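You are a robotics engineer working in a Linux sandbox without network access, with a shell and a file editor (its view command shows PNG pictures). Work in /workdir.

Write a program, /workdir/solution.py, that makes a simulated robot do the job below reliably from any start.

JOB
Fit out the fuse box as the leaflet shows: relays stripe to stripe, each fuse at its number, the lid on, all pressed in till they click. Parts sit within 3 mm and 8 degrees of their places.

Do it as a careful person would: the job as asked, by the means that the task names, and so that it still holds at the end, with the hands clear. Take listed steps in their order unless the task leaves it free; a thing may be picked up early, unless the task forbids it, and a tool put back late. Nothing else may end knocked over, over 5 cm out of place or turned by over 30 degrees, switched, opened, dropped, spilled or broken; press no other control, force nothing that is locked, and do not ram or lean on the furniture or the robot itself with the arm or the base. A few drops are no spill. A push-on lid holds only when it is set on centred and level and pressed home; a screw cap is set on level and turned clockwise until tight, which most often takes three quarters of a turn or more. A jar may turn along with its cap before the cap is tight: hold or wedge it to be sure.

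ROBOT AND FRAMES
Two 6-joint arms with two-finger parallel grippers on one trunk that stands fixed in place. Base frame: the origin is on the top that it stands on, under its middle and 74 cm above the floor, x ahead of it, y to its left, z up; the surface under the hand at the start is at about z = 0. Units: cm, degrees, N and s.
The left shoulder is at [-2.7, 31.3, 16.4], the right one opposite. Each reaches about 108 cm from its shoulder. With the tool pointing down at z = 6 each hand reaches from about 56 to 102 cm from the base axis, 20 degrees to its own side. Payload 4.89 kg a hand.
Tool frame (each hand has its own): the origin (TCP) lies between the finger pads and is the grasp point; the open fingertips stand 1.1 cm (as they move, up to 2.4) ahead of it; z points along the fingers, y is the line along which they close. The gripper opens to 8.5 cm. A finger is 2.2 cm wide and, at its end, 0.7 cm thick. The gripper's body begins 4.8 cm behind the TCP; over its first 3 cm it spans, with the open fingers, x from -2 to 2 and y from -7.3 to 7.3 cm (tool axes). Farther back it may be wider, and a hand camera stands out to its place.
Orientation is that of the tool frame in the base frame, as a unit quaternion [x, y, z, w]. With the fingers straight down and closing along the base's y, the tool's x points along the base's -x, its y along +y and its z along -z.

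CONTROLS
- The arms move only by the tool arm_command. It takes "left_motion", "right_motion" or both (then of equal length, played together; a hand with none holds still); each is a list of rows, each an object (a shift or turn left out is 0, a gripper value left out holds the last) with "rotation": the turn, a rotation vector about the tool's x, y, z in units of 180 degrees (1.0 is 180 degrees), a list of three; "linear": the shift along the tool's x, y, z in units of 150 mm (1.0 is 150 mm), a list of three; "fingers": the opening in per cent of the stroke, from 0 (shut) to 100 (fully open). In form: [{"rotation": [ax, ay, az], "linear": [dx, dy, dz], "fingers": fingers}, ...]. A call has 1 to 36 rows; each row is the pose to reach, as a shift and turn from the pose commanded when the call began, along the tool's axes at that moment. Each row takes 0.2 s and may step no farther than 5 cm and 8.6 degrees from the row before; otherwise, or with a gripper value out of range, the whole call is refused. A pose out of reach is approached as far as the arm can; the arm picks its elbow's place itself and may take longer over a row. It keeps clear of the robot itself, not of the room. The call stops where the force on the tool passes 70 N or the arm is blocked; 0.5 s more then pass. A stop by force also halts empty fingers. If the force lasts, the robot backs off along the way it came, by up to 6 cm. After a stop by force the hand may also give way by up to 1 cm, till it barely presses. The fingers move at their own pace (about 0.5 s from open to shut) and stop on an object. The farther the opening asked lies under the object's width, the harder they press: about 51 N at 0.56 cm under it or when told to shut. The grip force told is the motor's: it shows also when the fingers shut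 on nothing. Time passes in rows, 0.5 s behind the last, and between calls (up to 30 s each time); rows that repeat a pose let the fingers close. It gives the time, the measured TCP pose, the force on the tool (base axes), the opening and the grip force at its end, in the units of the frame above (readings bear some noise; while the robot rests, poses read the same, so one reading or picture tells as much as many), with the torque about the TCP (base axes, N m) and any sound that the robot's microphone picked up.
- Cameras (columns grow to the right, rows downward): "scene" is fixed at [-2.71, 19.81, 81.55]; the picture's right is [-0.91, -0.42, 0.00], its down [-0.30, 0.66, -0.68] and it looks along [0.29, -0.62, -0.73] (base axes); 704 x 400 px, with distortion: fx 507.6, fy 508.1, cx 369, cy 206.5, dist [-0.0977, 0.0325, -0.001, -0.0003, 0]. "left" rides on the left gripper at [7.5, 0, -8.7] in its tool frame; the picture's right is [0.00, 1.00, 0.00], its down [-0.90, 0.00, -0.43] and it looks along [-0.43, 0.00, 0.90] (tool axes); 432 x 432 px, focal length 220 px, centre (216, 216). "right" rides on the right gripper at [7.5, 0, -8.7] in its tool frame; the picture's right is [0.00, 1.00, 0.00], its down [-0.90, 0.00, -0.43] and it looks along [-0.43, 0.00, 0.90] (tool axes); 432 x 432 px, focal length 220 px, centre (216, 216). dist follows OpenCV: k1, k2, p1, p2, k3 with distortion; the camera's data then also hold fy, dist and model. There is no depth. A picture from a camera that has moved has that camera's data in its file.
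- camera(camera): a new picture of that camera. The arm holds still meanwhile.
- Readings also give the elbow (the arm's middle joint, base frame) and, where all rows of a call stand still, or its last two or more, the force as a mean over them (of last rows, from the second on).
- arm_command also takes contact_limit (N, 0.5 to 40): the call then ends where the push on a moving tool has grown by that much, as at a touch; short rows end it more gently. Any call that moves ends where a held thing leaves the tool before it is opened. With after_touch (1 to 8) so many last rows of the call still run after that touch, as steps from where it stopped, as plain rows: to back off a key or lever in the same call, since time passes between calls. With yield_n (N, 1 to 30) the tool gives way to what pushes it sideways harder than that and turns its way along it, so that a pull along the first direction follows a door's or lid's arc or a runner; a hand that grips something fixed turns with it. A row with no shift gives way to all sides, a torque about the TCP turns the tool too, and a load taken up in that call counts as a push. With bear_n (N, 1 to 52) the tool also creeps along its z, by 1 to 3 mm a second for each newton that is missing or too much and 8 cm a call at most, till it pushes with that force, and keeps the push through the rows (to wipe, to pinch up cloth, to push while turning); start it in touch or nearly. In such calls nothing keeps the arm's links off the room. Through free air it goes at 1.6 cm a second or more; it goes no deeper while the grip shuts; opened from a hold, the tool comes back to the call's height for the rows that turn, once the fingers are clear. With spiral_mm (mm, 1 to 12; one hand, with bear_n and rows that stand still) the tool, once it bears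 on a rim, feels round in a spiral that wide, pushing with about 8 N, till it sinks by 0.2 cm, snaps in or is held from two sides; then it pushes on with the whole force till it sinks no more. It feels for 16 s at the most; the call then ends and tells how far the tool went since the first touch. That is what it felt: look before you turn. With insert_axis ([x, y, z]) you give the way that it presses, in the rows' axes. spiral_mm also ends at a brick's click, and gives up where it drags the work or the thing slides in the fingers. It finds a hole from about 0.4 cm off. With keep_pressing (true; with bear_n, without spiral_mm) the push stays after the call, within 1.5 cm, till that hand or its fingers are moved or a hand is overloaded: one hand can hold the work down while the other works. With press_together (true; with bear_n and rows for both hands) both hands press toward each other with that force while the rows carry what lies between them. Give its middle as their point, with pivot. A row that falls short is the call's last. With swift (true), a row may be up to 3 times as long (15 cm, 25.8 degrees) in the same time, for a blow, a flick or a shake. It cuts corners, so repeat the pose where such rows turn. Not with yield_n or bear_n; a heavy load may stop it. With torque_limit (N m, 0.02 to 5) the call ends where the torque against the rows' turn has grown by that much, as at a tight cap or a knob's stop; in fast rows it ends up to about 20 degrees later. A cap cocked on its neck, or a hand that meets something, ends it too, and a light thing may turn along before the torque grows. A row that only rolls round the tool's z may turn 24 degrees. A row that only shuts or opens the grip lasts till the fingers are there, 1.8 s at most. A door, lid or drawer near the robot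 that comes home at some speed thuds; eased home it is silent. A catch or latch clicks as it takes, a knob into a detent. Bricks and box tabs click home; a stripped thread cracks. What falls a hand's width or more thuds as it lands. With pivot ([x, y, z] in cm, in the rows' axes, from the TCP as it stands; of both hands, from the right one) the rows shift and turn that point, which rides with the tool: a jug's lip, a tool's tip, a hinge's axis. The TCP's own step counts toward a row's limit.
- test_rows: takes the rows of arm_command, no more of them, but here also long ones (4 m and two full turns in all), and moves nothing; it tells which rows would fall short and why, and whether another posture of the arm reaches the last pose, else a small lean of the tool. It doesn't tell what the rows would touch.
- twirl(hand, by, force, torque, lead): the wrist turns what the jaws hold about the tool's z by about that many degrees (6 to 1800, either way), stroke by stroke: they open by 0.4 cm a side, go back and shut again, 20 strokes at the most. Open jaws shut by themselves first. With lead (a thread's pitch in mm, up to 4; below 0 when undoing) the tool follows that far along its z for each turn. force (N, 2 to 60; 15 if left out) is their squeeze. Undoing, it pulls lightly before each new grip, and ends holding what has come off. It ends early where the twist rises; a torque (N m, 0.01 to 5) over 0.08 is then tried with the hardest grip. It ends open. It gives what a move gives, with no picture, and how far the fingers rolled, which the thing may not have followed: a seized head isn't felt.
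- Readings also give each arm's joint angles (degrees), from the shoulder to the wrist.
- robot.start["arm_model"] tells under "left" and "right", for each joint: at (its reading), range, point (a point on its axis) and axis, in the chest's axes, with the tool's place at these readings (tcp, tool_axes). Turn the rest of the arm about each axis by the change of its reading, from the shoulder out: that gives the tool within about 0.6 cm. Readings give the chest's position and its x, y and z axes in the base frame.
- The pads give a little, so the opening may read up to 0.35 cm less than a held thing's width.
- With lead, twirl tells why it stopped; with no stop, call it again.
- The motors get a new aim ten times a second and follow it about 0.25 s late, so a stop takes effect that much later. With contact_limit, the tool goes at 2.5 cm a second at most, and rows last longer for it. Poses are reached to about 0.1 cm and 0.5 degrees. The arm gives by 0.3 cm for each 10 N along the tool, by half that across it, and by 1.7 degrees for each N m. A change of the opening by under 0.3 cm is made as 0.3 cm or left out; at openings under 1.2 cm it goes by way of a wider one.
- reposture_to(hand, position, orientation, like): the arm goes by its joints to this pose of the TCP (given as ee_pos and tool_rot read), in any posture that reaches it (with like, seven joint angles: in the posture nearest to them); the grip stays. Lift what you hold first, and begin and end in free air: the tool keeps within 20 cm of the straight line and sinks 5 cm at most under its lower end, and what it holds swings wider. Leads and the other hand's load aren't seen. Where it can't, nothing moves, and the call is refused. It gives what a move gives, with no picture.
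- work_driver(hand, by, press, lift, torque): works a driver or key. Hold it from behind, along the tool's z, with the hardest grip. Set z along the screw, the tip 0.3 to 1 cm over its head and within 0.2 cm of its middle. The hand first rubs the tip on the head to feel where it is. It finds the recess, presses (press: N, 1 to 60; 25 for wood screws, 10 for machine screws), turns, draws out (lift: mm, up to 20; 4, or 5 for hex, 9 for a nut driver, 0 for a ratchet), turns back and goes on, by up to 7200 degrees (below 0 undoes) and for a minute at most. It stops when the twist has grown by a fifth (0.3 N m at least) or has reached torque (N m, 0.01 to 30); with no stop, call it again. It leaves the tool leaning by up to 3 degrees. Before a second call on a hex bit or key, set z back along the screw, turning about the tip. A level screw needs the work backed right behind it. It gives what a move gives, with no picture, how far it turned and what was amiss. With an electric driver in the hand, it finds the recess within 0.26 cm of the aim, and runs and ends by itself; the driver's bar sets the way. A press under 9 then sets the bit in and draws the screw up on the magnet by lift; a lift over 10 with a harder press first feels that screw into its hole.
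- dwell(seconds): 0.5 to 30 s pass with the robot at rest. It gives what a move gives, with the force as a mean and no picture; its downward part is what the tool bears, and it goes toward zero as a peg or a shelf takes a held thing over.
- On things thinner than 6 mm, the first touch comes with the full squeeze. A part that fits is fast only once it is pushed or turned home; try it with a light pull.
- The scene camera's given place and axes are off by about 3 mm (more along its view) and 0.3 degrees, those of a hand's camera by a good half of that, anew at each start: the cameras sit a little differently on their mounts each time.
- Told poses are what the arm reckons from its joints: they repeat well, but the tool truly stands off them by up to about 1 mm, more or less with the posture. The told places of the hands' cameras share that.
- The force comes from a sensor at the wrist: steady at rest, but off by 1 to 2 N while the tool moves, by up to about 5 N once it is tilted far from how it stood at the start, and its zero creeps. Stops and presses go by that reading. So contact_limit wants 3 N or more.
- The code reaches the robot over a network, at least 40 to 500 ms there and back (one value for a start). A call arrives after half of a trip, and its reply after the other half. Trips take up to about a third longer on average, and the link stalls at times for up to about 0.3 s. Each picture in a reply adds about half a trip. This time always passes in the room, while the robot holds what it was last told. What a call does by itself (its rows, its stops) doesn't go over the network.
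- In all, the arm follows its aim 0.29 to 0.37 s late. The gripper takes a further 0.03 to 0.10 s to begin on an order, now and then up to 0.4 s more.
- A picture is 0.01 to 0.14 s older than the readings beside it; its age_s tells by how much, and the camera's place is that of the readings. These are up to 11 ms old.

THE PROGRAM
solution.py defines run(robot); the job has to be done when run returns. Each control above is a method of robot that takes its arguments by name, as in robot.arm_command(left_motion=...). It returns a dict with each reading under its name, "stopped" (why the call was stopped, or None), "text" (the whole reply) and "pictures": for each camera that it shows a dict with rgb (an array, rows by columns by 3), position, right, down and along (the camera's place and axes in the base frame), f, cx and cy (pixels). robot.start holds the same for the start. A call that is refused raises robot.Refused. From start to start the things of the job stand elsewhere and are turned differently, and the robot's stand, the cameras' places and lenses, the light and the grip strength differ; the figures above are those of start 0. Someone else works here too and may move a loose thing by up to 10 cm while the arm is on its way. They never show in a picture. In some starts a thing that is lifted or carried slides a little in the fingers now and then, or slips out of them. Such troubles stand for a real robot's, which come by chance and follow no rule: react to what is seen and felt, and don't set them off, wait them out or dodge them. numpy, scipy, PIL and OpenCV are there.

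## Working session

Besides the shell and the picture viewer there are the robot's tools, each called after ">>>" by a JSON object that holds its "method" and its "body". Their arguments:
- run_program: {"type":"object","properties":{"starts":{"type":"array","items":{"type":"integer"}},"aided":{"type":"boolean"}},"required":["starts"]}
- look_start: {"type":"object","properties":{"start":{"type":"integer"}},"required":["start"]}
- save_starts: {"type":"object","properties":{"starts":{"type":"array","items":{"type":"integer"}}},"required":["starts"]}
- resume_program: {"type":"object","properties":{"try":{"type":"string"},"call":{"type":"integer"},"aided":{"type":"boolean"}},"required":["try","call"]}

Start 0 reads:
clock: 0.0
left_ee_pos: [46.72, -8.2, 25.46]
left_tool_rot: [0.001, 1.0, 0.0, 0.0]
left_ft_force: [0.0, 0.0, 0.0]
left_torque: [0.0, 0.0, 0.0]
left_width: 8.51
left_gripper_force: 0.1
left_joint angles: [39.0, 20.1, 0.0, 79.6, 99.7, 90.0, 38.9]
left_elbow: [16.89, 32.31, 56.29]
right_ee_pos: [30.62, -77.86, 26.35]
right_tool_rot: [0.0, 1.0, 0.0, 0.0]
right_ft_force: [0.0, 0.0, 0.0]
right_torque: [0.0, 0.0, 0.0]
right_width: 8.51
right_gripper_force: 0.1
right_joint angles: [-73.5, -9.5, 0.0, 110.9, 101.4, 90.0, -73.4]
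right_elbow: [4.7, -35.1, 58.29]
chest position: [0.01, 0.01, 16.39]
chest axes: [[1.0, 0.0, 0.0], [0.0, 1.0, 0.0], [0.0, 0.0, 1.0]]
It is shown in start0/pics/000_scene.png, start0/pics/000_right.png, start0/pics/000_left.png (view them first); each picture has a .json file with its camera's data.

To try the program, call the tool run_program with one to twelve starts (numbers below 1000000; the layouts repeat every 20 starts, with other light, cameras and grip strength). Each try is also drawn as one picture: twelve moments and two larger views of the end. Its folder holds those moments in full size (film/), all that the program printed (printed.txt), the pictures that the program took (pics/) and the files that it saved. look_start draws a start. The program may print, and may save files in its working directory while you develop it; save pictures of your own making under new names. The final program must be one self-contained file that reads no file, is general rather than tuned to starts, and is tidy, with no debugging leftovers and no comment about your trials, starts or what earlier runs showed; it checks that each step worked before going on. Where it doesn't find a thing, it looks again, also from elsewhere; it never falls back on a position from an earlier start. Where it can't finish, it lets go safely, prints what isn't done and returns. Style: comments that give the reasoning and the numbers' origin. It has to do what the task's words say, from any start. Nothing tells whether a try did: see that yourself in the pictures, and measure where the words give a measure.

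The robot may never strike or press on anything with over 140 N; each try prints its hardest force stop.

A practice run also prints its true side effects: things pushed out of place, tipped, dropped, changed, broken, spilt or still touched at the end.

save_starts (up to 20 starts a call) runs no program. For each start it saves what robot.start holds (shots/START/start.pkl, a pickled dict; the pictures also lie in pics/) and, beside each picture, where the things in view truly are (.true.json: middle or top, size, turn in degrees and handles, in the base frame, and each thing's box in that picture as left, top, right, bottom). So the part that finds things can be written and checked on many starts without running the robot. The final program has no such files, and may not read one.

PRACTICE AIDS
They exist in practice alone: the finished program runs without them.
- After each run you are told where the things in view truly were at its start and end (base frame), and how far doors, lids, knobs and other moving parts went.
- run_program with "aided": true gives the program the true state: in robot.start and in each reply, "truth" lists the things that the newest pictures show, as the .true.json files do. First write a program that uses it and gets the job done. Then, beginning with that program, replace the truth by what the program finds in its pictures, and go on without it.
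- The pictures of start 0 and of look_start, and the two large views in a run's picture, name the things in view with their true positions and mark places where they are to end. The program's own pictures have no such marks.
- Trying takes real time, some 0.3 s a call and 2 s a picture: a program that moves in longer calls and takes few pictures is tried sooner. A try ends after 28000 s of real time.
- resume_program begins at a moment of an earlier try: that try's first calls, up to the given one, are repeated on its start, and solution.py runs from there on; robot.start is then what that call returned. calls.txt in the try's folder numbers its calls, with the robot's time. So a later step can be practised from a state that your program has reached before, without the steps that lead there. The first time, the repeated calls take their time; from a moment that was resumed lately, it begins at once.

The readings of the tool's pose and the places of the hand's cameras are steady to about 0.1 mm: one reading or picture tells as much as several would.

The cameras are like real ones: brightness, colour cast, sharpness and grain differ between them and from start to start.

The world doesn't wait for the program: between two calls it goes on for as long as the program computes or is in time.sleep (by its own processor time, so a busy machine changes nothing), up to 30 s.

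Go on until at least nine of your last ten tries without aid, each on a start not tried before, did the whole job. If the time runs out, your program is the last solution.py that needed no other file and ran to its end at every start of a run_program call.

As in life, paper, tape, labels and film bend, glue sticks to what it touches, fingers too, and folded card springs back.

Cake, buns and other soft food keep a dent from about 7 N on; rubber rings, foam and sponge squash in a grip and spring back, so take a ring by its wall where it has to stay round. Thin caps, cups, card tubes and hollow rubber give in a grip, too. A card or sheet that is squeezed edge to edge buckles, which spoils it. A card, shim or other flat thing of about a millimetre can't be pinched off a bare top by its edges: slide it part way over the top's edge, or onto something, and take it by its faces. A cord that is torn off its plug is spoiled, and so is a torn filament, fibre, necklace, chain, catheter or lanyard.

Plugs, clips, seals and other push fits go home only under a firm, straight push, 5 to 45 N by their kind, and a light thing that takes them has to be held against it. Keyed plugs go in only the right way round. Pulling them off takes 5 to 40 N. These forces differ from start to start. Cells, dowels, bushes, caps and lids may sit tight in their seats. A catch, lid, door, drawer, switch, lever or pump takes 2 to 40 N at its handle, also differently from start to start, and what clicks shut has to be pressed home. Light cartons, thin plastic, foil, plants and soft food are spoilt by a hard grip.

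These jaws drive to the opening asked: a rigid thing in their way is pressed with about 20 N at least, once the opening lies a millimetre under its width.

```bash
cd /workdir; ls -laR . | head -50; cat start0/pics/*.json; nproc; free -g
```

```text
.:
total 16
drwxr-xr-x  4 agent agent 4096 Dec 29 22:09 .
drwxr-xr-x 22 root  root  4096 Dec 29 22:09 ..
drwxr-xr-x  2 agent agent 4096 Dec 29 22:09 pics
drwxr-xr-x  3 agent agent 4096 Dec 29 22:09 start0

./pics:
total 8
drwxr-xr-x 2 agent agent 4096 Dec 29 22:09 .
drwxr-xr-x 4 agent agent 4096 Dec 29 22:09 ..

./start0:
total 12
drwxr-xr-x 3 agent agent 4096 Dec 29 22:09 .
drwxr-xr-x 4 agent agent 4096 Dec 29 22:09 ..
drwxr-xr-x 2 agent agent 4096 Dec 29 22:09 pics

./start0/pics:
total 896
drwxr-xr-x 2 agent agent   4096 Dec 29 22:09 .
drwxr-xr-x 3 agent agent   4096 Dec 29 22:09 ..
-rw-r--r-- 1 agent agent    193 Jan  1  1970 000_left.json
-rw-r--r-- 1 agent agent 218485 Jan  1  1970 000_left.png
-rw-r--r-- 1 agent agent    193 Jan  1  1970 000_right.json
-rw-r--r-- 1 agent agent 242560 Jan  1  1970 000_right.png
-rw-r--r-- 1 agent agent    275 Jan  1  1970 000_scene.json
-rw-r--r-- 1 agent agent 428821 Jan  1  1970 000_scene.png
{"position": [39.14, -8.23, 34.23], "right": [0.0018, 1.0, 0.0007], "down": [0.9031, -0.0019, 0.4295], "along": [0.4295, -0.0001, -0.9031], "f": 220.2, "cx": 216.0, "cy": 216.0, "age_s": 0.032}{"position": [23.16, -77.72, 35.01], "right": [0.0002, 1.0, 0.0003], "down": [0.9028, -0.0004, 0.4301], "along": [0.4301, 0.0002, -0.9028], "f": 220.2, "cx": 216.0, "cy": 216.0, "age_s": 0.027}{"position": [-2.71, 19.81, 81.55], "right": [-0.9092, -0.4163, 0.0], "down": [-0.3033, 0.6626, -0.6848], "along": [0.2851, -0.6227, -0.7287], "f": 507.6, "cx": 369.0, "cy": 206.5, "fy": 508.1, "dist": [-0.0977, 0.0325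, -0.001, -0.0003, 0], "model": "radial", "age_s": 0.041}2
               total        used        free      shared  buff/cache   available
Mem:               3           0           3           0           0           3
Swap:              0           0           0
```

View /workdir/start0/pics/000_scene.png

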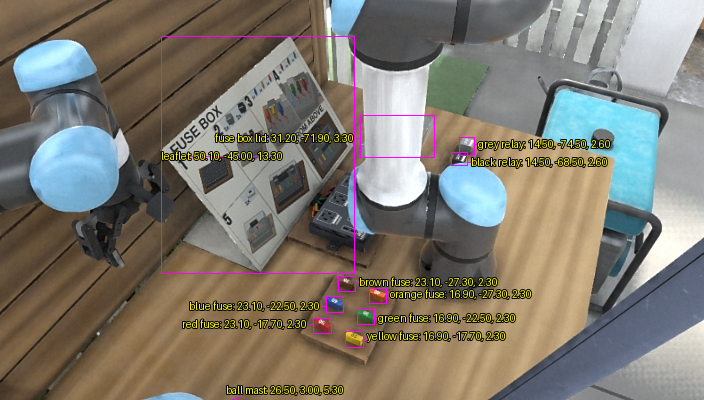

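View /workdir/start0/pics/000_right.png

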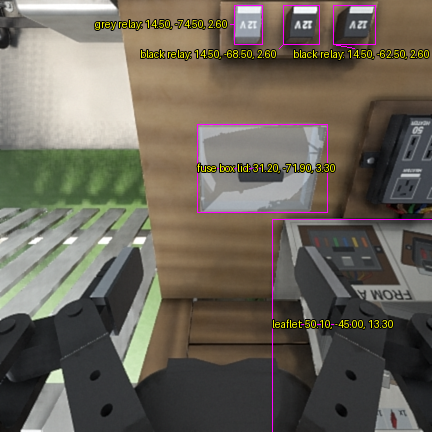

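View /workdir/start0/pics/000_left.png

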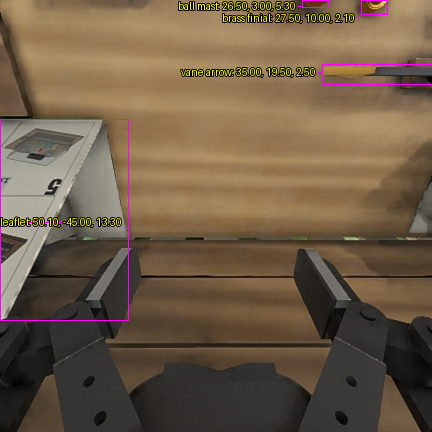

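>>> {"method": "save_starts", "body": {"starts": [0,1,2,3,4,5,6,7,8,9,10,11,12,13,14,15,16,17,18,19]}}

```text
shots/0: start.pkl, pics/000_scene.true.json, pics/000_right.true.json, pics/000_left.true.json
shots/1: start.pkl, pics/000_scene.true.json, pics/000_right.true.json, pics/000_left.true.json
shots/2: start.pkl, pics/000_scene.true.json, pics/000_right.true.json, pics/000_left.true.json
shots/3: start.pkl, pics/000_scene.true.json, pics/000_right.true.json, pics/000_left.true.json
shots/4: start.pkl, pics/000_scene.true.json, pics/000_right.true.json, pics/000_left.true.json
shots/5: start.pkl, pics/000_scene.true.json, pics/000_right.true.json, pics/000_left.true.json
shots/6: start.pkl, pics/000_scene.true.json, pics/000_right.true.json, pics/000_left.true.json
shots/7: start.pkl, pics/000_scene.true.json, pics/000_right.true.json, pics/000_left.true.json
shots/8: start.pkl, pics/000_scene.true.json, pics/000_right.true.json, pics/000_left.true.json
shots/9: start.pkl, pics/000_scene.true.json, pics/000_right.true.json, pics/000_left.true.json
shots/10: start.pkl, pics/000_scene.true.json, pics/000_right.true.json, pics/000_left.true.json
shots/11: start.pkl, pics/000_scene.true.json, pics/000_right.true.json, pics/000_left.true.json
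shots/12: start.pkl, pics/000_scene.true.json, pics/000_right.true.json, pics/000_left.true.json
shots/13: start.pkl, pics/000_scene.true.json, pics/000_right.true.json, pics/000_left.true.json
shots/14: start.pkl, pics/000_scene.true.json, pics/000_right.true.json, pics/000_left.true.json
shots/15: start.pkl, pics/000_scene.true.json, pics/000_right.true.json, pics/000_left.true.json
shots/16: start.pkl, pics/000_scene.true.json, pics/000_right.true.json, pics/000_left.true.json
shots/17: start.pkl, pics/000_scene.true.json, pics/000_right.true.json, pics/000_left.true.json
shots/18: start.pkl, pics/000_scene.true.json, pics/000_right.true.json, pics/000_left.true.json
shots/19: start.pkl, pics/000_scene.true.json, pics/000_right.true.json, pics/000_left.true.json
```

>>> {"method": "look_start", "body": {"start": 1}}

```text
clock: 0.0
left_ee_pos: [38.51, -5.53, 28.49]
left_tool_rot: [0.0, 1.0, 0.0, 0.001]
left_ft_force: [0.0, 0.0, 0.0]
left_torque: [0.0, 0.0, 0.0]
left_width: 8.53
left_gripper_force: 0.0
left_joint angles: [42.2, 9.7, 0.0, 88.5, 98.3, 90.0, 42.2]
left_elbow: [10.91, 36.72, 58.3]
right_ee_pos: [30.94, -78.17, 27.44]
right_tool_rot: [0.0, 1.0, 0.0, 0.0]
right_ft_force: [0.0, 0.0, 0.0]
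right_torque: [0.0, 0.0, 0.0]
right_width: 8.53
right_gripper_force: 0.1
right_joint angles: [-73.2, -9.2, 0.0, 109.0, 99.8, 90.0, -73.2]
right_elbow: [4.69, -35.3, 58.4]
chest position: [-0.01, 0.0, 16.39]
chest axes: [[1.0, 0.0, 0.0], [0.0, 1.0, 0.0], [0.0, 0.0, 1.0]]
head pan, tilt: [-54.1, 63.7]
pictures: runs/002_start1/pics/000_scene.png, runs/002_start1/pics/000_right.png, runs/002_start1/pics/000_left.png
```

```bash
cd /workdir; ls shots/0 shots/0/pics; cat shots/0/pics/*.true.json; python3 -c "
import pickle
d=pickle.load(open('shots/0/start.pkl','rb'))
for k,v in d.items():
    if k=='pictures':
        for c,p in v.items(): print(c,{a:(b if a!='rgb' else b.shape) for a,b in p.items()})
    else: print(k,repr(v))
"; python3 -c "import cv2,scipy,numpy,PIL;print(cv2.__version__,scipy.__version__,numpy.__version__,PIL.__version__)"; python3 --version; pip list 2>/dev/null
```

```text
shots/0:
pics
start.pkl

shots/0/pics:
000_left.json
000_left.png
000_left.true.json
000_right.json
000_right.png
000_right.true.json
000_scene.json
000_scene.png
000_scene.true.json
{"time_s": 0.0, "things": [{"name": "orange fuse", "centre": [16.9, -27.3, 2.3], "size": [1.0, 3.0, 3.4], "yaw": -90.0, "tilt": 0, "foot_top_z": [0.6, 4.0]}, {"name": "yellow fuse", "centre": [16.9, -17.7, 2.3], "size": [1.0, 3.0, 3.4], "yaw": -90.0, "tilt": 0, "foot_top_z": [0.6, 4.0]}, {"name": "blue fuse", "centre": [23.1, -22.5, 2.3], "size": [1.0, 3.0, 3.4], "yaw": -90.0, "tilt": 0, "foot_top_z": [0.6, 4.0]}, {"name": "green fuse", "centre": [16.9, -22.5, 2.3], "size": [1.0, 3.0, 3.4], "yaw": -90.0, "tilt": 0, "foot_top_z": [0.6, 4.0]}, {"name": "brown fuse", "centre": [23.1, -27.3, 2.3], "size": [1.0, 3.0, 3.4], "yaw": -90.0, "tilt": 0, "foot_top_z": [0.6, 4.0]}, {"name": "red fuse", "centre": [23.1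, -17.7, 2.3], "size": [1.0, 3.0, 3.4], "yaw": -90.0, "tilt": 0, "foot_top_z": [0.6, 4.0]}, {"name": "black relay", "centre": [14.5, -62.5, 2.6], "size": [2.8, 2.8, 3.7], "yaw": -90.0, "tilt": 0, "foot_top_z": [0.7, 4.4]}, {"name": "grey relay", "centre": [14.5, -74.5, 2.6], "size": [2.8, 2.8, 3.7], "yaw": -90.0, "tilt": 0, "foot_top_z": [0.7, 4.4]}, {"name": "black relay", "centre": [14.5, -68.5, 2.6], "size": [2.8, 2.8, 3.7], "yaw": -90.0, "tilt": 0, "foot_top_z": [0.7, 4.4]}, {"name": "fuse box lid", "centre": [31.2, -71.9, 3.3], "size": [17.1, 12.5, 6.5], "yaw": -90.0, "tilt": 0, "foot_top_z": [0.0, 6.5]}, {"name": "ball mast", "centre": [26.5, 3.0, 5.3], "size": [4.4, 4.2, 10.7], "yaw": -90.0, "tilt": 0, "foot_top_z": [0.0, 10.7], "box": [302, 0, 329, 7]}, {"name": "brass finial", "centre": [27.5, 10.0, 2.1], "size": [2.6, 2.6, 4.2], "yaw": -90.0, "tilt": 0, "foot_top_z": [0.0, 4.2], "box": [361, 0, 387, 14]}, {"name": "vane arrow", "centre": [35.0, 19.5, 2.5], "size": [30.0, 2.2, 4.0], "yaw": -90.0, "tilt": 2, "foot_top_z": [0.0, 5.1], "box": [322, 64, 432, 84]}, {"name": "leaflet", "centre": [50.1, -45.0, 13.3], "size": [42.0, 19.3, 26.5], "yaw": -90.0, "tilt": 0, "foot_top_z": [0.0, 26.5], "box": [0, 119, 128, 320]}]}{"time_s": 0.0, "things": [{"name": "orange fuse", "centre": [16.9, -27.3, 2.3], "size": [1.0, 3.0, 3.4], "yaw": -90.0, "tilt": 0, "foot_top_z": [0.6, 4.0]}, {"name": "yellow fuse", "centre": [16.9, -17.7, 2.3], "size": [1.0, 3.0, 3.4], "yaw": -90.0, "tilt": 0, "foot_top_z": [0.6, 4.0]}, {"name": "blue fuse", "centre": [23.1, -22.5, 2.3], "size": [1.0, 3.0, 3.4], "yaw": -90.0, "tilt": 0, "foot_top_z": [0.6, 4.0]}, {"name": "green fuse", "centre": [16.9, -22.5, 2.3], "size": [1.0, 3.0, 3.4], "yaw": -90.0, "tilt": 0, "foot_top_z": [0.6, 4.0]}, {"name":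 "brown fuse", "centre": [23.1, -27.3, 2.3], "size": [1.0, 3.0, 3.4], "yaw": -90.0, "tilt": 0, "foot_top_z": [0.6, 4.0]}, {"name": "red fuse", "centre": [23.1, -17.7, 2.3], "size": [1.0, 3.0, 3.4], "yaw": -90.0, "tilt": 0, "foot_top_z": [0.6, 4.0]}, {"name": "black relay", "centre": [14.5, -62.5, 2.6], "size": [2.8, 2.8, 3.7], "yaw": -90.0, "tilt": 0, "foot_top_z": [0.7, 4.4], "box": [333, 5, 375, 44]}, {"name": "grey relay", "centre": [14.5, -74.5, 2.6], "size": [2.8, 2.8, 3.7], "yaw": -90.0, "tilt": 0, "foot_top_z": [0.7, 4.4], "box": [234, 5, 262, 44]}, {"name": "black relay", "centre": [14.5, -68.5, 2.6], "size": [2.8, 2.8, 3.7], "yaw": -90.0, "tilt": 0, "foot_top_z": [0.7, 4.4], "box": [283, 5, 319, 44]}, {"name": "fuse box lid", "centre": [31.2, -71.9, 3.3], "size": [17.1, 12.5, 6.5], "yaw": -90.0, "tilt": 0, "foot_top_z": [0.0, 6.5], "box": [197, 124, 327, 212]}, {"name": "ball mast", "centre": [26.5, 3.0, 5.3], "size": [4.4, 4.2, 10.7], "yaw": -90.0, "tilt": 0, "foot_top_z": [0.0, 10.7]}, {"name": "brass finial", "centre": [27.5, 10.0, 2.1], "size": [2.6, 2.6, 4.2], "yaw": -90.0, "tilt": 0, "foot_top_z": [0.0, 4.2]}, {"name": "vane arrow", "centre": [35.0, 19.5, 2.5], "size": [30.0, 2.2, 4.0], "yaw": -90.0, "tilt": 2, "foot_top_z": [0.0, 5.1]}, {"name": "leaflet", "centre": [50.1, -45.0, 13.3], "size": [42.0, 19.3, 26.5], "yaw": -90.0, "tilt": 0, "foot_top_z": [0.0, 26.5], "box": [272, 219, 432, 432]}]}{"time_s": 0.0, "things": [{"name": "orange fuse", "centre": [16.9, -27.3, 2.3], "size": [1.0, 3.0, 3.4], "yaw": -90.0, "tilt": 0, "foot_top_z": [0.6, 4.0], "box": [369, 288, 386, 303]}, {"name": "yellow fuse", "centre": [16.9, -17.7, 2.3], "size": [1.0, 3.0, 3.4], "yaw": -90.0, "tilt": 0, "foot_top_z": [0.6, 4.0], "box": [345, 331, 363, 347]}, {"name": "blue fuse",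 "centre": [23.1, -22.5, 2.3], "size": [1.0, 3.0, 3.4], "yaw": -90.0, "tilt": 0, "foot_top_z": [0.6, 4.0], "box": [326, 296, 343, 312]}, {"name": "green fuse", "centre": [16.9, -22.5, 2.3], "size": [1.0, 3.0, 3.4], "yaw": -90.0, "tilt": 0, "foot_top_z": [0.6, 4.0], "box": [357, 309, 374, 324]}, {"name": "brown fuse", "centre": [23.1, -27.3, 2.3], "size": [1.0, 3.0, 3.4], "yaw": -90.0, "tilt": 0, "foot_top_z": [0.6, 4.0], "box": [338, 276, 355, 291]}, {"name": "red fuse", "centre": [23.1, -17.7, 2.3], "size": [1.0, 3.0, 3.4], "yaw": -90.0, "tilt": 0, "foot_top_z": [0.6, 4.0], "box": [313, 318, 331, 333]}, {"name": "black relay", "centre": [14.5, -62.5, 2.6], "size": [2.8, 2.8, 3.7], "yaw": -90.0, "tilt": 0, "foot_top_z": [0.7, 4.4]}, {"name": "grey relay", "centre": [14.5, -74.5, 2.6], "size": [2.8, 2.8, 3.7], "yaw": -90.0, "tilt": 0, "foot_top_z": [0.7, 4.4], "box": [459, 137, 474, 155]}, {"name": "black relay", "centre": [14.5, -68.5, 2.6], "size": [2.8, 2.8, 3.7], "yaw": -90.0, "tilt": 0, "foot_top_z": [0.7, 4.4], "box": [451, 152, 467, 165]}, {"name": "fuse box lid", "centre": [31.2, -71.9, 3.3], "size": [17.1, 12.5, 6.5], "yaw": -90.0, "tilt": 0, "foot_top_z": [0.0, 6.5], "box": [360, 115, 434, 157]}, {"name": "ball mast", "centre": [26.5, 3.0, 5.3], "size": [4.4, 4.2, 10.7], "yaw": -90.0, "tilt": 0, "foot_top_z": [0.0, 10.7], "box": [226, 402, 255, 423]}, {"name": "brass finial", "centre": [27.5, 10.0, 2.1], "size": [2.6, 2.6, 4.2], "yaw": -90.0, "tilt": 0, "foot_top_z": [0.0, 4.2]}, {"name": "vane arrow", "centre": [35.0, 19.5, 2.5], "size": [30.0, 2.2, 4.0], "yaw": -90.0, "tilt": 2, "foot_top_z": [0.0, 5.1]}, {"name": "leaflet", "centre": [50.1, -45.0, 13.3], "size": [42.0, 19.3, 26.5], "yaw": -90.0, "tilt": 0, "foot_top_z": [0.0, 26.5], "box": [161, 36, 354, 273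]}]}stopped None
text 'clock: 0.0\nleft_ee_pos: [46.72, -8.2, 25.46]\nleft_tool_rot: [0.001, 1.0, 0.0, 0.0]\nleft_ft_force: [0.0, 0.0, 0.0]\nleft_torque: [0.0, 0.0, 0.0]\nleft_width: 8.51\nleft_gripper_force: 0.1\nleft_joint angles: [39.0, 20.1, 0.0, 79.6, 99.7, 90.0, 38.9]\nleft_elbow: [16.89, 32.31, 56.29]\nright_ee_pos: [30.62, -77.86, 26.35]\nright_tool_rot: [0.0, 1.0, 0.0, 0.0]\nright_ft_force: [0.0, 0.0, 0.0]\nright_torque: [0.0, 0.0, 0.0]\nright_width: 8.51\nright_gripper_force: 0.1\nright_joint angles: [-73.5, -9.5, 0.0, 110.9, 101.4, 90.0, -73.4]\nright_elbow: [4.7, -35.1, 58.29]\nchest position: [0.01, 0.01, 16.39]\nchest axes: [[1.0, 0.0, 0.0], [0.0, 1.0, 0.0], [0.0, 0.0, 1.0]]'
clock 0.0
left_ee_pos [46.72, -8.2, 25.46]
left_tool_rot [0.001, 1.0, 0.0, 0.0]
left_ft_force [0.0, 0.0, 0.0]
left_torque [0.0, 0.0, 0.0]
left_width 8.51
left_gripper_force 0.1
left_joint angles [39.0, 20.1, 0.0, 79.6, 99.7, 90.0, 38.9]
left_elbow [16.89, 32.31, 56.29]
right_ee_pos [30.62, -77.86, 26.35]
right_tool_rot [0.0, 1.0, 0.0, 0.0]
right_ft_force [0.0, 0.0, 0.0]
right_torque [0.0, 0.0, 0.0]
right_width 8.51
right_gripper_force 0.1
right_joint angles [-73.5, -9.5, 0.0, 110.9, 101.4, 90.0, -73.4]
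right_elbow [4.7, -35.1, 58.29]
chest position [0.01, 0.01, 16.39]
chest axes [[1.0, 0.0, 0.0], [0.0, 1.0, 0.0], [0.0, 0.0, 1.0]]
scene {'position': array([-2.71, 19.81, 81.55]), 'right': array([-0.9092, -0.4163,  0.    ]), 'down': array([-0.3033,  0.6626, -0.6848]), 'along': array([ 0.2851, -0.6227, -0.7287]), 'f': 507.6, 'cx': 369.0, 'cy': 206.5, 'fy': 508.1, 'dist': array([-0.0977,  0.0325, -0.001 , -0.0003,  0.    ]), 'model': 'radial', 'age_s': 0.041, 'rgb': (400, 704, 3)}
right {'position': array([ 23.16, -77.72,  35.01]), 'right': array([2.e-04, 1.e+00, 3.e-04]), 'down': array([ 9.028e-01, -4.000e-04,  4.301e-01]), 'along': array([ 4.301e-01,  2.000e-04, -9.028e-01]), 'f': 220.2, 'cx': 216.0, 'cy': 216.0, 'age_s': 0.027, 'rgb': (432, 432, 3)}
left {'position': array([39.14, -8.23, 34.23]), 'right': array([1.8e-03, 1.0e+00, 7.0e-04]), 'down': array([ 0.9031, -0.0019,  0.4295]), 'along': array([ 4.295e-01, -1.000e-04, -9.031e-01]), 'f': 220.2, 'cx': 216.0, 'cy': 216.0, 'age_s': 0.032, 'rgb': (432, 432, 3)}
arm_model {'left': {'at': [39.0, 20.12, 0.0, 79.62, 99.69, 90.01, 38.87], 'range': [[-170.0, 170.0], [-95.0, 112.0], [0.0, 0.0], [2.0, 164.0], [-66.0, 273.0], [-170.0, 170.0], [-175.0, 175.0]], 'point': [[6.0, 42.0, 0.0], [-2.68, 31.27, 0.0], [-2.68, 31.27, 0.0], [16.92, 32.26, 39.91], [46.95, 7.95, 33.28], [38.96, -1.92, 33.28], [46.72, -8.21, 23.27]], 'axis': [[0.0, 0.0, -1.0], [0.6293, 0.7772, 0.0], [0.0, 0.0, 0.0], [0.6293, 0.7772, 0.0], [-0.6293, -0.7772, 0.0], [0.7772, -0.6293, -0.001], [0.0007, -0.0007, 1.0]], 'slides': [False, False, False, False, False, False, False], 'tcp': [46.71, -8.2, 9.06], 'tool_axes': [[-1.0, 0.0021, 0.0007], [0.0021, 1.0, 0.0007], [-0.0007, 0.0007, -1.0]]}, 'right': {'at': [-73.46, -9.51, 0.0, 110.92, 101.41, 90.0, -73.44], 'range':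 [[-170.0, 170.0], [-95.0, 112.0], [0.0, 0.0], [2.0, 164.0], [-66.0, 273.0], [-170.0, 170.0], [-175.0, 175.0]], 'point': [[6.0, -42.0, 0.0], [19.23, -38.07, 0.0], [19.23, -38.07, 0.0], [4.67, -35.07, 41.92], [15.61, -71.91, 34.16], [27.79, -68.29, 34.16], [30.63, -77.87, 24.16]], 'axis': [[0.0, 0.0, 1.0], [0.9586, 0.2847, 0.0], [0.0, 0.0, 0.0], [0.9586, 0.2847, 0.0], [-0.9586, -0.2847, 0.0], [-0.2847, 0.9586, 0.0002], [0.0, 0.0002, -1.0]], 'slides': [False, False, False, False, False, False, False], 'tcp': [30.63, -77.87, 9.96], 'tool_axes': [[-1.0, 0.0002, 0.0], [0.0002, 1.0, 0.0002], [0.0, 0.0002, -1.0]]}}
4.12.0 1.16.1 2.3.5 12.3.0
Python 3.13.15
```

View /workdir/runs/002_start1/pics/000_scene.png

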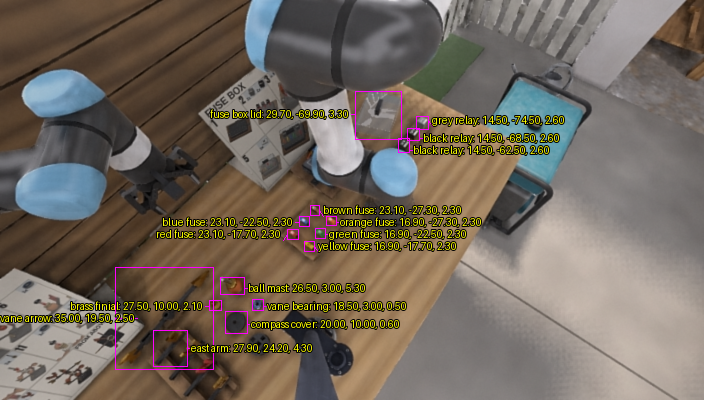

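```bash
cd /workdir; cat > tab.py <<'E'
import json,pickle,numpy as np,cv2
ims=[];ims2=[]
for s in range(20):
    d=pickle.load(open(f'shots/{s}/start.pkl','rb'))
    t=json.load(open(f'shots/{s}/pics/000_scene.true.json'))
    print('START',s,d['right_ee_pos'],d['right_tool_rot'],d['left_ee_pos'],d['right_joint angles'],d['arm_model']['right']['point'][0], d['chest position'])
    p=d['pictures']['scene'];print('   cam',p['position'],p['along'],p['f'],p['rgb'].shape, d['pictures']['right']['f'], d['pictures']['right']['rgb'].shape, d['pictures']['right'].keys())
    print('   ','; '.join(f"{x['name']} {x['centre'][:2]} {x['yaw']}" for x in t['things'] if any(k in x['name'] for k in('fuse','relay','leaflet'))))
    ims.append(cv2.resize(p['rgb'],(704,400)));ims2.append(d['pictures']['right']['rgb'])
for k in range(2):
    cv2.imwrite(f'm_scene{k}.png',np.vstack([np.hstack(ims[k*10+i*2:k*10+i*2+2]) for i in range(5)])[...,::-1])
cv2.imwrite('m_right.png',np.vstack([np.hstack(ims2[i*5:i*5+5]) for i in range(4)])[...,::-1])
E
python3 tab.py
```

```text
START 0 [30.62, -77.86, 26.35] [0.0, 1.0, 0.0, 0.0] [46.72, -8.2, 25.46] [-73.5, -9.5, 0.0, 110.9, 101.4, 90.0, -73.4] [6.0, -42.0, 0.0] [0.01, 0.01, 16.39]
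   cam [-2.71 19.81 81.55] [ 0.2851 -0.6227 -0.7287] 507.6 (400, 704, 3) 220.2 (432, 432, 3) dict_keys(['position', 'right', 'down', 'along', 'f', 'cx', 'cy', 'age_s', 'rgb'])
    orange fuse [16.9, -27.3] -90.0; yellow fuse [16.9, -17.7] -90.0; blue fuse [23.1, -22.5] -90.0; green fuse [16.9, -22.5] -90.0; brown fuse [23.1, -27.3] -90.0; red fuse [23.1, -17.7] -90.0; black relay [14.5, -62.5] -90.0; grey relay [14.5, -74.5] -90.0; black relay [14.5, -68.5] -90.0; fuse box lid [31.2, -71.9] -90.0; leaflet [50.1, -45.0] -90.0
START 1 [30.94, -78.17, 27.44] [0.0, 1.0, 0.0, 0.0] [38.51, -5.53, 28.49] [-73.2, -9.2, 0.0, 109.0, 99.8, 90.0, -73.2] [6.0, -42.0, 0.0] [-0.01, 0.0, 16.39]
   cam [-12.35  -5.04  84.34] [ 0.2592 -0.3585 -0.8968] 303.6 (400, 704, 3) 220.2 (432, 432, 3) dict_keys(['position', 'right', 'down', 'along', 'f', 'cx', 'cy', 'age_s', 'rgb'])
    orange fuse [16.9, -27.3] -90.0; yellow fuse [16.9, -17.7] -90.0; blue fuse [23.1, -22.5] -90.0; green fuse [16.9, -22.5] -90.0; brown fuse [23.1, -27.3] -90.0; red fuse [23.1, -17.7] -90.0; black relay [14.5, -62.5] -90.0; grey relay [14.5, -74.5] -90.0; black relay [14.5, -68.5] -90.0; fuse box lid [29.7, -69.9] -70.0
START 2 [15.92, -79.94, 32.04] [-0.002, 1.0, -0.002, -0.001] [38.68, -3.75, 35.75] [-95.3, -17.0, 0.0, 108.2, 91.4, 90.1, -95.5] [6.0, -42.0, 0.0] [0.01, -0.01, 16.4]
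   cam [-3.17 26.34 79.9 ] [ 0.2806 -0.6699 -0.6874] 507.6 (400, 704, 3) 220.2 (432, 432, 3) dict_keys(['position', 'right', 'down', 'along', 'f', 'cx', 'cy', 'age_s', 'rgb'])
    orange fuse [16.9, -27.3] -90.0; yellow fuse [16.9, -17.7] -90.0; blue fuse [23.1, -22.5] -90.0; green fuse [16.9, -22.5] -90.0; brown fuse [23.1, -27.3] -90.0; red fuse [23.1, -17.7] -90.0; black relay [14.5, -62.5] -90.0; grey relay [14.5, -74.5] -90.0; black relay [14.5, -68.5] -90.0; fuse box lid [32.4, -67.6] -91.0
START 3 [14.29, -78.87, 30.26] [0.0, 1.0, 0.0, 0.0] [47.52, -1.76, 30.48] [-98.1, -19.0, 0.0, 112.1, 93.1, 90.0, -98.1] [6.0, -42.0, 0.0] [0.01, -0.0, 16.43]
   cam [-12.2   -4.9   84.32] [ 0.2701 -0.3478 -0.8978] 264.3 (400, 704, 3) 220.2 (432, 432, 3) dict_keys(['position', 'right', 'down', 'along', 'f', 'cx', 'cy', 'age_s', 'rgb'])
    orange fuse [16.9, -27.3] -90.0; yellow fuse [16.9, -17.7] -90.0; blue fuse [23.1, -22.5] -90.0; green fuse [16.9, -22.5] -90.0; brown fuse [23.1, -27.3] -90.0; red fuse [23.1, -17.7] -90.0; black relay [14.5, -62.5] -90.0; grey relay [14.5, -74.5] -90.0; black relay [14.5, -68.5] -90.0; fuse box lid [28.2, -70.8] -70.0
START 4 [30.8, -78.07, 27.04] [0.0, 1.0, 0.0, 0.0] [47.35, -3.3, 29.46] [-73.3, -9.3, 0.0, 109.7, 100.4, 90.0, -73.3] [6.0, -42.0, 0.0] [0.01, 0.0, 16.38]
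   cam [-13.63  -5.72  84.3 ] [ 0.1672 -0.4052 -0.8988] 358.1 (400, 704, 3) 220.2 (432, 432, 3) dict_keys(['position', 'right', 'down', 'along', 'f', 'cx', 'cy', 'age_s', 'rgb'])
    orange fuse [16.9, -27.3] -90.0; yellow fuse [16.9, -17.7] -90.0; blue fuse [23.1, -22.5] -90.0; green fuse [16.9, -22.5] -90.0; brown fuse [23.1, -27.3] -90.0; red fuse [23.1, -17.7] -90.0; black relay [14.5, -62.5] -90.0; grey relay [14.5, -74.5] -90.0; black relay [14.5, -68.5] -90.0; fuse box lid [28.3, -68.9] -69.0
START 5 [13.96, -78.69, 27.13] [0.0, 1.0, -0.001, 0.001] [47.22, -4.86, 29.77] [-98.7, -19.0, 0.0, 116.7, 97.8, 89.9, -98.8] [6.0, -42.0, 0.0] [-0.01, -0.01, 16.41]
   cam [-10.55  -4.16  84.96] [ 0.4184 -0.3187 -0.8505] 335.8 (400, 704, 3) 220.2 (432, 432, 3) dict_keys(['position', 'right', 'down', 'along', 'f', 'cx', 'cy', 'age_s', 'rgb'])
    orange fuse [16.9, -27.3] -90.0; yellow fuse [16.9, -17.7] -90.0; blue fuse [23.1, -22.5] -90.0; green fuse [16.9, -22.5] -90.0; brown fuse [23.1, -27.3] -90.0; red fuse [23.1, -17.7] -90.0; black relay [14.5, -62.5] -90.0; grey relay [14.5, -74.5] -90.0; black relay [14.5, -68.5] -90.0; fuse box lid [25.6, -71.5] -95.0
START 6 [38.16, -41.11, 26.53] [0.0, 1.0, 0.0, 0.001] [47.3, -4.36, 26.54] [-23.1, -27.9, 0.0, 122.6, 94.8, 90.0, -23.1] [6.0, -42.0, 0.0] [-0.02, -0.01, 16.41]
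   cam [-2.78  9.41 93.9 ] [ 0.3401 -0.4017 -0.8503] 507.6 (400, 704, 3) 220.2 (432, 432, 3) dict_keys(['position', 'right', 'down', 'along', 'f', 'cx', 'cy', 'age_s', 'rgb'])
    orange fuse [16.9, -27.3] -90.0; yellow fuse [16.9, -17.7] -90.0; blue fuse [23.1, -22.5] -90.0; green fuse [16.9, -22.5] -90.0; brown fuse [23.1, -27.3] -90.0; red fuse [23.1, -17.7] -90.0; black relay [14.5, -62.5] -90.0; grey relay [14.5, -74.5] -90.0; black relay [14.5, -68.5] -90.0; fuse box lid [31.3, -68.9] -87.0; leaflet [50.1, -45.0] -90.0
START 7 [14.42, -78.93, 28.99] [0.0, 1.0, -0.002, -0.001] [47.51, -1.32, 25.34] [-97.8, -18.8, 0.0, 113.9, 95.2, 90.0, -97.9] [6.0, -42.0, 0.0] [-0.0, 0.0, 16.4]
   cam [-11.85  -5.51  84.99] [ 0.3195 -0.4236 -0.8476] 354.0 (400, 704, 3) 220.2 (432, 432, 3) dict_keys(['position', 'right', 'down', 'along', 'f', 'cx', 'cy', 'age_s', 'rgb'])
    orange fuse [16.9, -27.3] -90.0; yellow fuse [16.9, -17.7] -90.0; blue fuse [23.1, -22.5] -90.0; green fuse [16.9, -22.5] -90.0; brown fuse [23.1, -27.3] -90.0; red fuse [23.1, -17.7] -90.0; black relay [14.5, -62.5] -90.0; grey relay [14.5, -74.5] -90.0; black relay [14.5, -68.5] -90.0; fuse box lid [27.1, -71.3] -75.0
START 8 [15.5, -79.69, 29.1] [0.0, 1.0, -0.001, 0.0] [47.36, -2.39, 27.31] [-96.0, -17.2, 0.0, 112.6, 95.5, 90.0, -96.1] [6.0, -42.0, 0.0] [-0.01, 0.01, 16.39]
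   cam [-12.77  -6.37  85.27] [ 0.2544 -0.5027 -0.8262] 354.4 (400, 704, 3) 220.2 (432, 432, 3) dict_keys(['position', 'right', 'down', 'along', 'f', 'cx', 'cy', 'age_s', 'rgb'])
    orange fuse [16.9, -27.3] -90.0; yellow fuse [16.9, -17.7] -90.0; blue fuse [23.1, -22.5] -90.0; green fuse [16.9, -22.5] -90.0; brown fuse [23.1, -27.3] -90.0; red fuse [23.1, -17.7] -90.0; black relay [14.5, -62.5] -90.0; grey relay [14.5, -74.5] -90.0; black relay [14.5, -68.5] -90.0; fuse box lid [30.8, -69.3] -83.0
START 9 [14.35, -78.95, 29.56] [0.0, 1.0, -0.002, 0.0] [47.45, -1.2, 26.93] [-97.9, -18.9, 0.0, 113.1, 94.4, 90.0, -97.9] [6.0, -42.0, 0.0] [-0.01, -0.01, 16.41]
   cam [-13.19  -5.71  84.45] [ 0.2027 -0.413  -0.8879] 356.8 (400, 704, 3) 220.2 (432, 432, 3) dict_keys(['position', 'right', 'down', 'along', 'f', 'cx', 'cy', 'age_s', 'rgb'])
    orange fuse [16.9, -27.3] -90.0; yellow fuse [16.9, -17.7] -90.0; blue fuse [23.1, -22.5] -90.0; green fuse [16.9, -22.5] -90.0; brown fuse [23.1, -27.3] -90.0; red fuse [23.1, -17.7] -90.0; black relay [14.5, -62.5] -90.0; grey relay [14.5, -74.5] -90.0; black relay [14.5, -68.5] -90.0; fuse box lid [29.7, -72.7] -104.0
START 10 [30.91, -78.12, 26.59] [-0.001, 1.0, -0.001, -0.001] [47.01, -6.46, 28.21] [-73.1, -9.0, 0.0, 110.2, 101.2, 90.1, -73.2] [6.0, -42.0, 0.0] [-0.01, 0.02, 16.39]
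   cam [-14.64  -6.47  84.69] [ 0.1007 -0.4815 -0.8707] 307.8 (400, 704, 3) 220.2 (432, 432, 3) dict_keys(['position', 'right', 'down', 'along', 'f', 'cx', 'cy', 'age_s', 'rgb'])
    orange fuse [16.9, -27.3] -90.0; yellow fuse [16.9, -17.7] -90.0; blue fuse [23.1, -22.5] -90.0; green fuse [16.9, -22.5] -90.0; brown fuse [23.1, -27.3] -90.0; red fuse [23.1, -17.7] -90.0; black relay [14.5, -62.5] -90.0; grey relay [14.5, -74.5] -90.0; black relay [14.5, -68.5] -90.0; fuse box lid [25.8, -71.0] -94.0; leaflet [50.1, -44.6] -90.0
START 11 [31.07, -78.32, 35.76] [0.0, 1.0, 0.0, 0.0] [47.48, -0.77, 31.11] [-73.1, -9.6, 0.0, 97.2, 87.6, 90.0, -73.1] [6.0, -42.0, 0.0] [-0.0, 0.0, 16.41]
   cam [-14.36  -6.22  84.53] [ 0.1195 -0.4545 -0.8827] 299.8 (400, 704, 3) 220.2 (432, 432, 3) dict_keys(['position', 'right', 'down', 'along', 'f', 'cx', 'cy', 'age_s', 'rgb'])
    orange fuse [16.9, -27.3] -90.0; yellow fuse [16.9, -17.7] -90.0; blue fuse [23.1, -22.5] -90.0; green fuse [16.9, -22.5] -90.0; brown fuse [23.1, -27.3] -90.0; red fuse [23.1, -17.7] -90.0; black relay [14.5, -62.5] -90.0; grey relay [14.5, -74.5] -90.0; black relay [14.5, -68.5] -90.0; fuse box lid [29.0, -72.0] -65.0
START 12 [14.89, -79.28, 31.8] [0.0, 1.0, 0.0, 0.0] [38.8, -2.18, 35.99] [-97.0, -18.2, 0.0, 109.3, 91.1, 90.0, -97.0] [6.0, -42.0, 0.0] [0.0, 0.01, 16.4]
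   cam [-13.84  -5.67  84.21] [ 0.151  -0.3959 -0.9058] 296.2 (400, 704, 3) 220.2 (432, 432, 3) dict_keys(['position', 'right', 'down', 'along', 'f', 'cx', 'cy', 'age_s', 'rgb'])
    orange fuse [16.9, -27.3] -90.0; yellow fuse [16.9, -17.7] -90.0; blue fuse [23.1, -22.5] -90.0; green fuse [16.9, -22.5] -90.0; brown fuse [23.1, -27.3] -90.0; red fuse [23.1, -17.7] -90.0; black relay [14.5, -62.5] -90.0; grey relay [14.5, -74.5] -90.0; black relay [14.5, -68.5] -90.0; fuse box lid [27.2, -69.3] -99.0
START 13 [31.31, -78.55, 31.34] [0.0, 1.0, -0.001, 0.0] [46.59, -9.02, 30.77] [-72.8, -9.1, 0.0, 103.3, 94.2, 90.1, -72.8] [6.0, -42.0, 0.0] [0.01, 0.0, 16.39]
   cam [-12.59  -5.73  84.76] [ 0.2561 -0.4299 -0.8658] 341.4 (400, 704, 3) 220.2 (432, 432, 3) dict_keys(['position', 'right', 'down', 'along', 'f', 'cx', 'cy', 'age_s', 'rgb'])
    orange fuse [16.9, -27.3] -90.0; yellow fuse [16.9, -17.7] -90.0; blue fuse [23.1, -22.5] -90.0; green fuse [16.9, -22.5] -90.0; brown fuse [23.1, -27.3] -90.0; red fuse [23.1, -17.7] -90.0; black relay [14.5, -62.5] -90.0; grey relay [14.5, -74.5] -90.0; black relay [14.5, -68.5] -90.0; fuse box lid [29.3, -68.1] -104.0; leaflet [50.1, -45.0] -90.0
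START 14 [31.15, -78.35, 32.0] [0.0, 1.0, 0.001, -0.001] [47.37, -2.94, 25.92] [-72.9, -9.4, 0.0, 102.5, 92.9, 90.0, -73.0] [6.0, -42.0, 0.0] [0.0, -0.0, 16.41]
   cam [-6.58 17.71 87.71] [ 0.3107 -0.5385 -0.7832] 507.6 (400, 704, 3) 220.2 (432, 432, 3) dict_keys(['position', 'right', 'down', 'along', 'f', 'cx', 'cy', 'age_s', 'rgb'])
    orange fuse [16.9, -27.3] -90.0; yellow fuse [16.9, -17.7] -90.0; blue fuse [23.1, -22.5] -90.0; green fuse [16.9, -22.5] -90.0; brown fuse [23.1, -27.3] -90.0; red fuse [23.1, -17.7] -90.0; black relay [14.5, -62.5] -90.0; grey relay [14.5, -74.5] -90.0; black relay [14.5, -68.5] -90.0; fuse box lid [31.0, -71.1] -91.0; leaflet [50.0, -46.2] -91.0
START 15 [31.27, -78.45, 35.27] [-0.001, 1.0, -0.001, 0.001] [47.53, -1.37, 27.08] [-72.9, -9.4, 0.0, 97.8, 88.5, 89.9, -73.0] [6.0, -42.0, 0.0] [-0.01, -0.0, 16.4]
   cam [-4.79 15.98 91.31] [ 0.2928 -0.5088 -0.8096] 507.6 (400, 704, 3) 220.2 (432, 432, 3) dict_keys(['position', 'right', 'down', 'along', 'f', 'cx', 'cy', 'age_s', 'rgb'])
    orange fuse [16.9, -27.3] -90.0; yellow fuse [16.9, -17.7] -90.0; blue fuse [23.1, -22.5] -90.0; green fuse [16.9, -22.5] -90.0; brown fuse [23.1, -27.3] -90.0; red fuse [23.1, -17.7] -90.0; black relay [14.5, -62.5] -90.0; grey relay [14.5, -74.5] -90.0; black relay [14.5, -68.5] -90.0; fuse box lid [28.9, -68.6] -96.0
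START 16 [13.8, -78.54, 31.55] [0.0, 1.0, 0.0, 0.0] [38.75, -1.77, 33.83] [-98.9, -19.7, 0.0, 110.6, 90.9, 90.0, -98.9] [6.0, -42.0, 0.0] [0.01, 0.0, 16.4]
   cam [-15.    -5.55  83.86] [ 0.0655 -0.3635 -0.9293] 273.1 (400, 704, 3) 220.2 (432, 432, 3) dict_keys(['position', 'right', 'down', 'along', 'f', 'cx', 'cy', 'age_s', 'rgb'])
    orange fuse [16.9, -27.3] -90.0; yellow fuse [16.9, -17.7] -90.0; blue fuse [23.1, -22.5] -90.0; green fuse [16.9, -22.5] -90.0; brown fuse [23.1, -27.3] -90.0; red fuse [23.1, -17.7] -90.0; black relay [14.5, -62.5] -90.0; grey relay [14.5, -74.5] -90.0; black relay [14.5, -68.5] -90.0; fuse box lid [27.6, -70.4] -106.0
START 17 [44.83, -65.68, 27.43] [0.0, 1.0, 0.0, 0.0] [38.56, -4.8, 29.56] [-48.5, -6.9, 0.0, 107.2, 100.3, 90.0, -48.5] [6.0, -42.0, 0.0] [-0.01, -0.01, 16.4]
   cam [-7.26 24.42 73.63] [ 0.3298 -0.6893 -0.6451] 507.6 (400, 704, 3) 220.2 (432, 432, 3) dict_keys(['position', 'right', 'down', 'along', 'f', 'cx', 'cy', 'age_s', 'rgb'])
    orange fuse [16.9, -27.3] -90.0; yellow fuse [16.9, -17.7] -90.0; blue fuse [23.1, -22.5] -90.0; green fuse [16.9, -22.5] -90.0; brown fuse [23.1, -27.3] -90.0; red fuse [23.1, -17.7] -90.0; grey relay [14.5, -74.5] -90.0; fuse box lid [31.2, -69.6] -94.0; leaflet [50.1, -45.0] -90.0
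START 18 [14.83, -79.17, 32.24] [0.001, 1.0, 0.001, 0.0] [38.52, -5.28, 34.49] [-97.1, -18.4, 0.0, 108.8, 90.4, 90.0, -97.0] [6.0, -42.0, 0.0] [0.01, 0.01, 16.4]
   cam [-10.36  -4.88  85.67] [ 0.4596 -0.3984 -0.7937] 329.4 (400, 704, 3) 220.2 (432, 432, 3) dict_keys(['position', 'right', 'down', 'along', 'f', 'cx', 'cy', 'age_s', 'rgb'])
    orange fuse [16.9, -27.3] -90.0; yellow fuse [16.9, -17.7] -90.0; blue fuse [23.1, -22.5] -90.0; green fuse [16.9, -22.5] -90.0; brown fuse [23.1, -27.3] -90.0; red fuse [23.1, -17.7] -90.0; black relay [14.5, -62.5] -90.0; grey relay [14.5, -74.5] -90.0; black relay [14.5, -68.5] -90.0; fuse box lid [29.3, -72.7] -99.0
START 19 [12.74, -77.99, 34.9] [0.0, 1.0, -0.001, 0.0] [47.0, -7.08, 28.12] [-100.9, -20.7, 0.0, 106.5, 85.8, 90.0, -100.9] [6.0, -42.0, 0.0] [0.01, 0.0, 16.39]
   cam [-12.72  -6.57  85.53] [ 0.2642 -0.5299 -0.8059] 351.2 (400, 704, 3) 220.2 (432, 432, 3) dict_keys(['position', 'right', 'down', 'along', 'f', 'cx', 'cy', 'age_s', 'rgb'])
    orange fuse [16.9, -27.3] -90.0; yellow fuse [16.9, -17.7] -90.0; blue fuse [23.1, -22.5] -90.0; green fuse [16.9, -22.5] -90.0; brown fuse [23.1, -27.3] -90.0; red fuse [23.1, -17.7] -90.0; black relay [14.5, -62.5] -90.0; grey relay [14.5, -74.5] -90.0; black relay [14.5, -68.5] -90.0; fuse box lid [28.5, -67.1] -96.0; leaflet [50.0, -45.2] -91.0
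```

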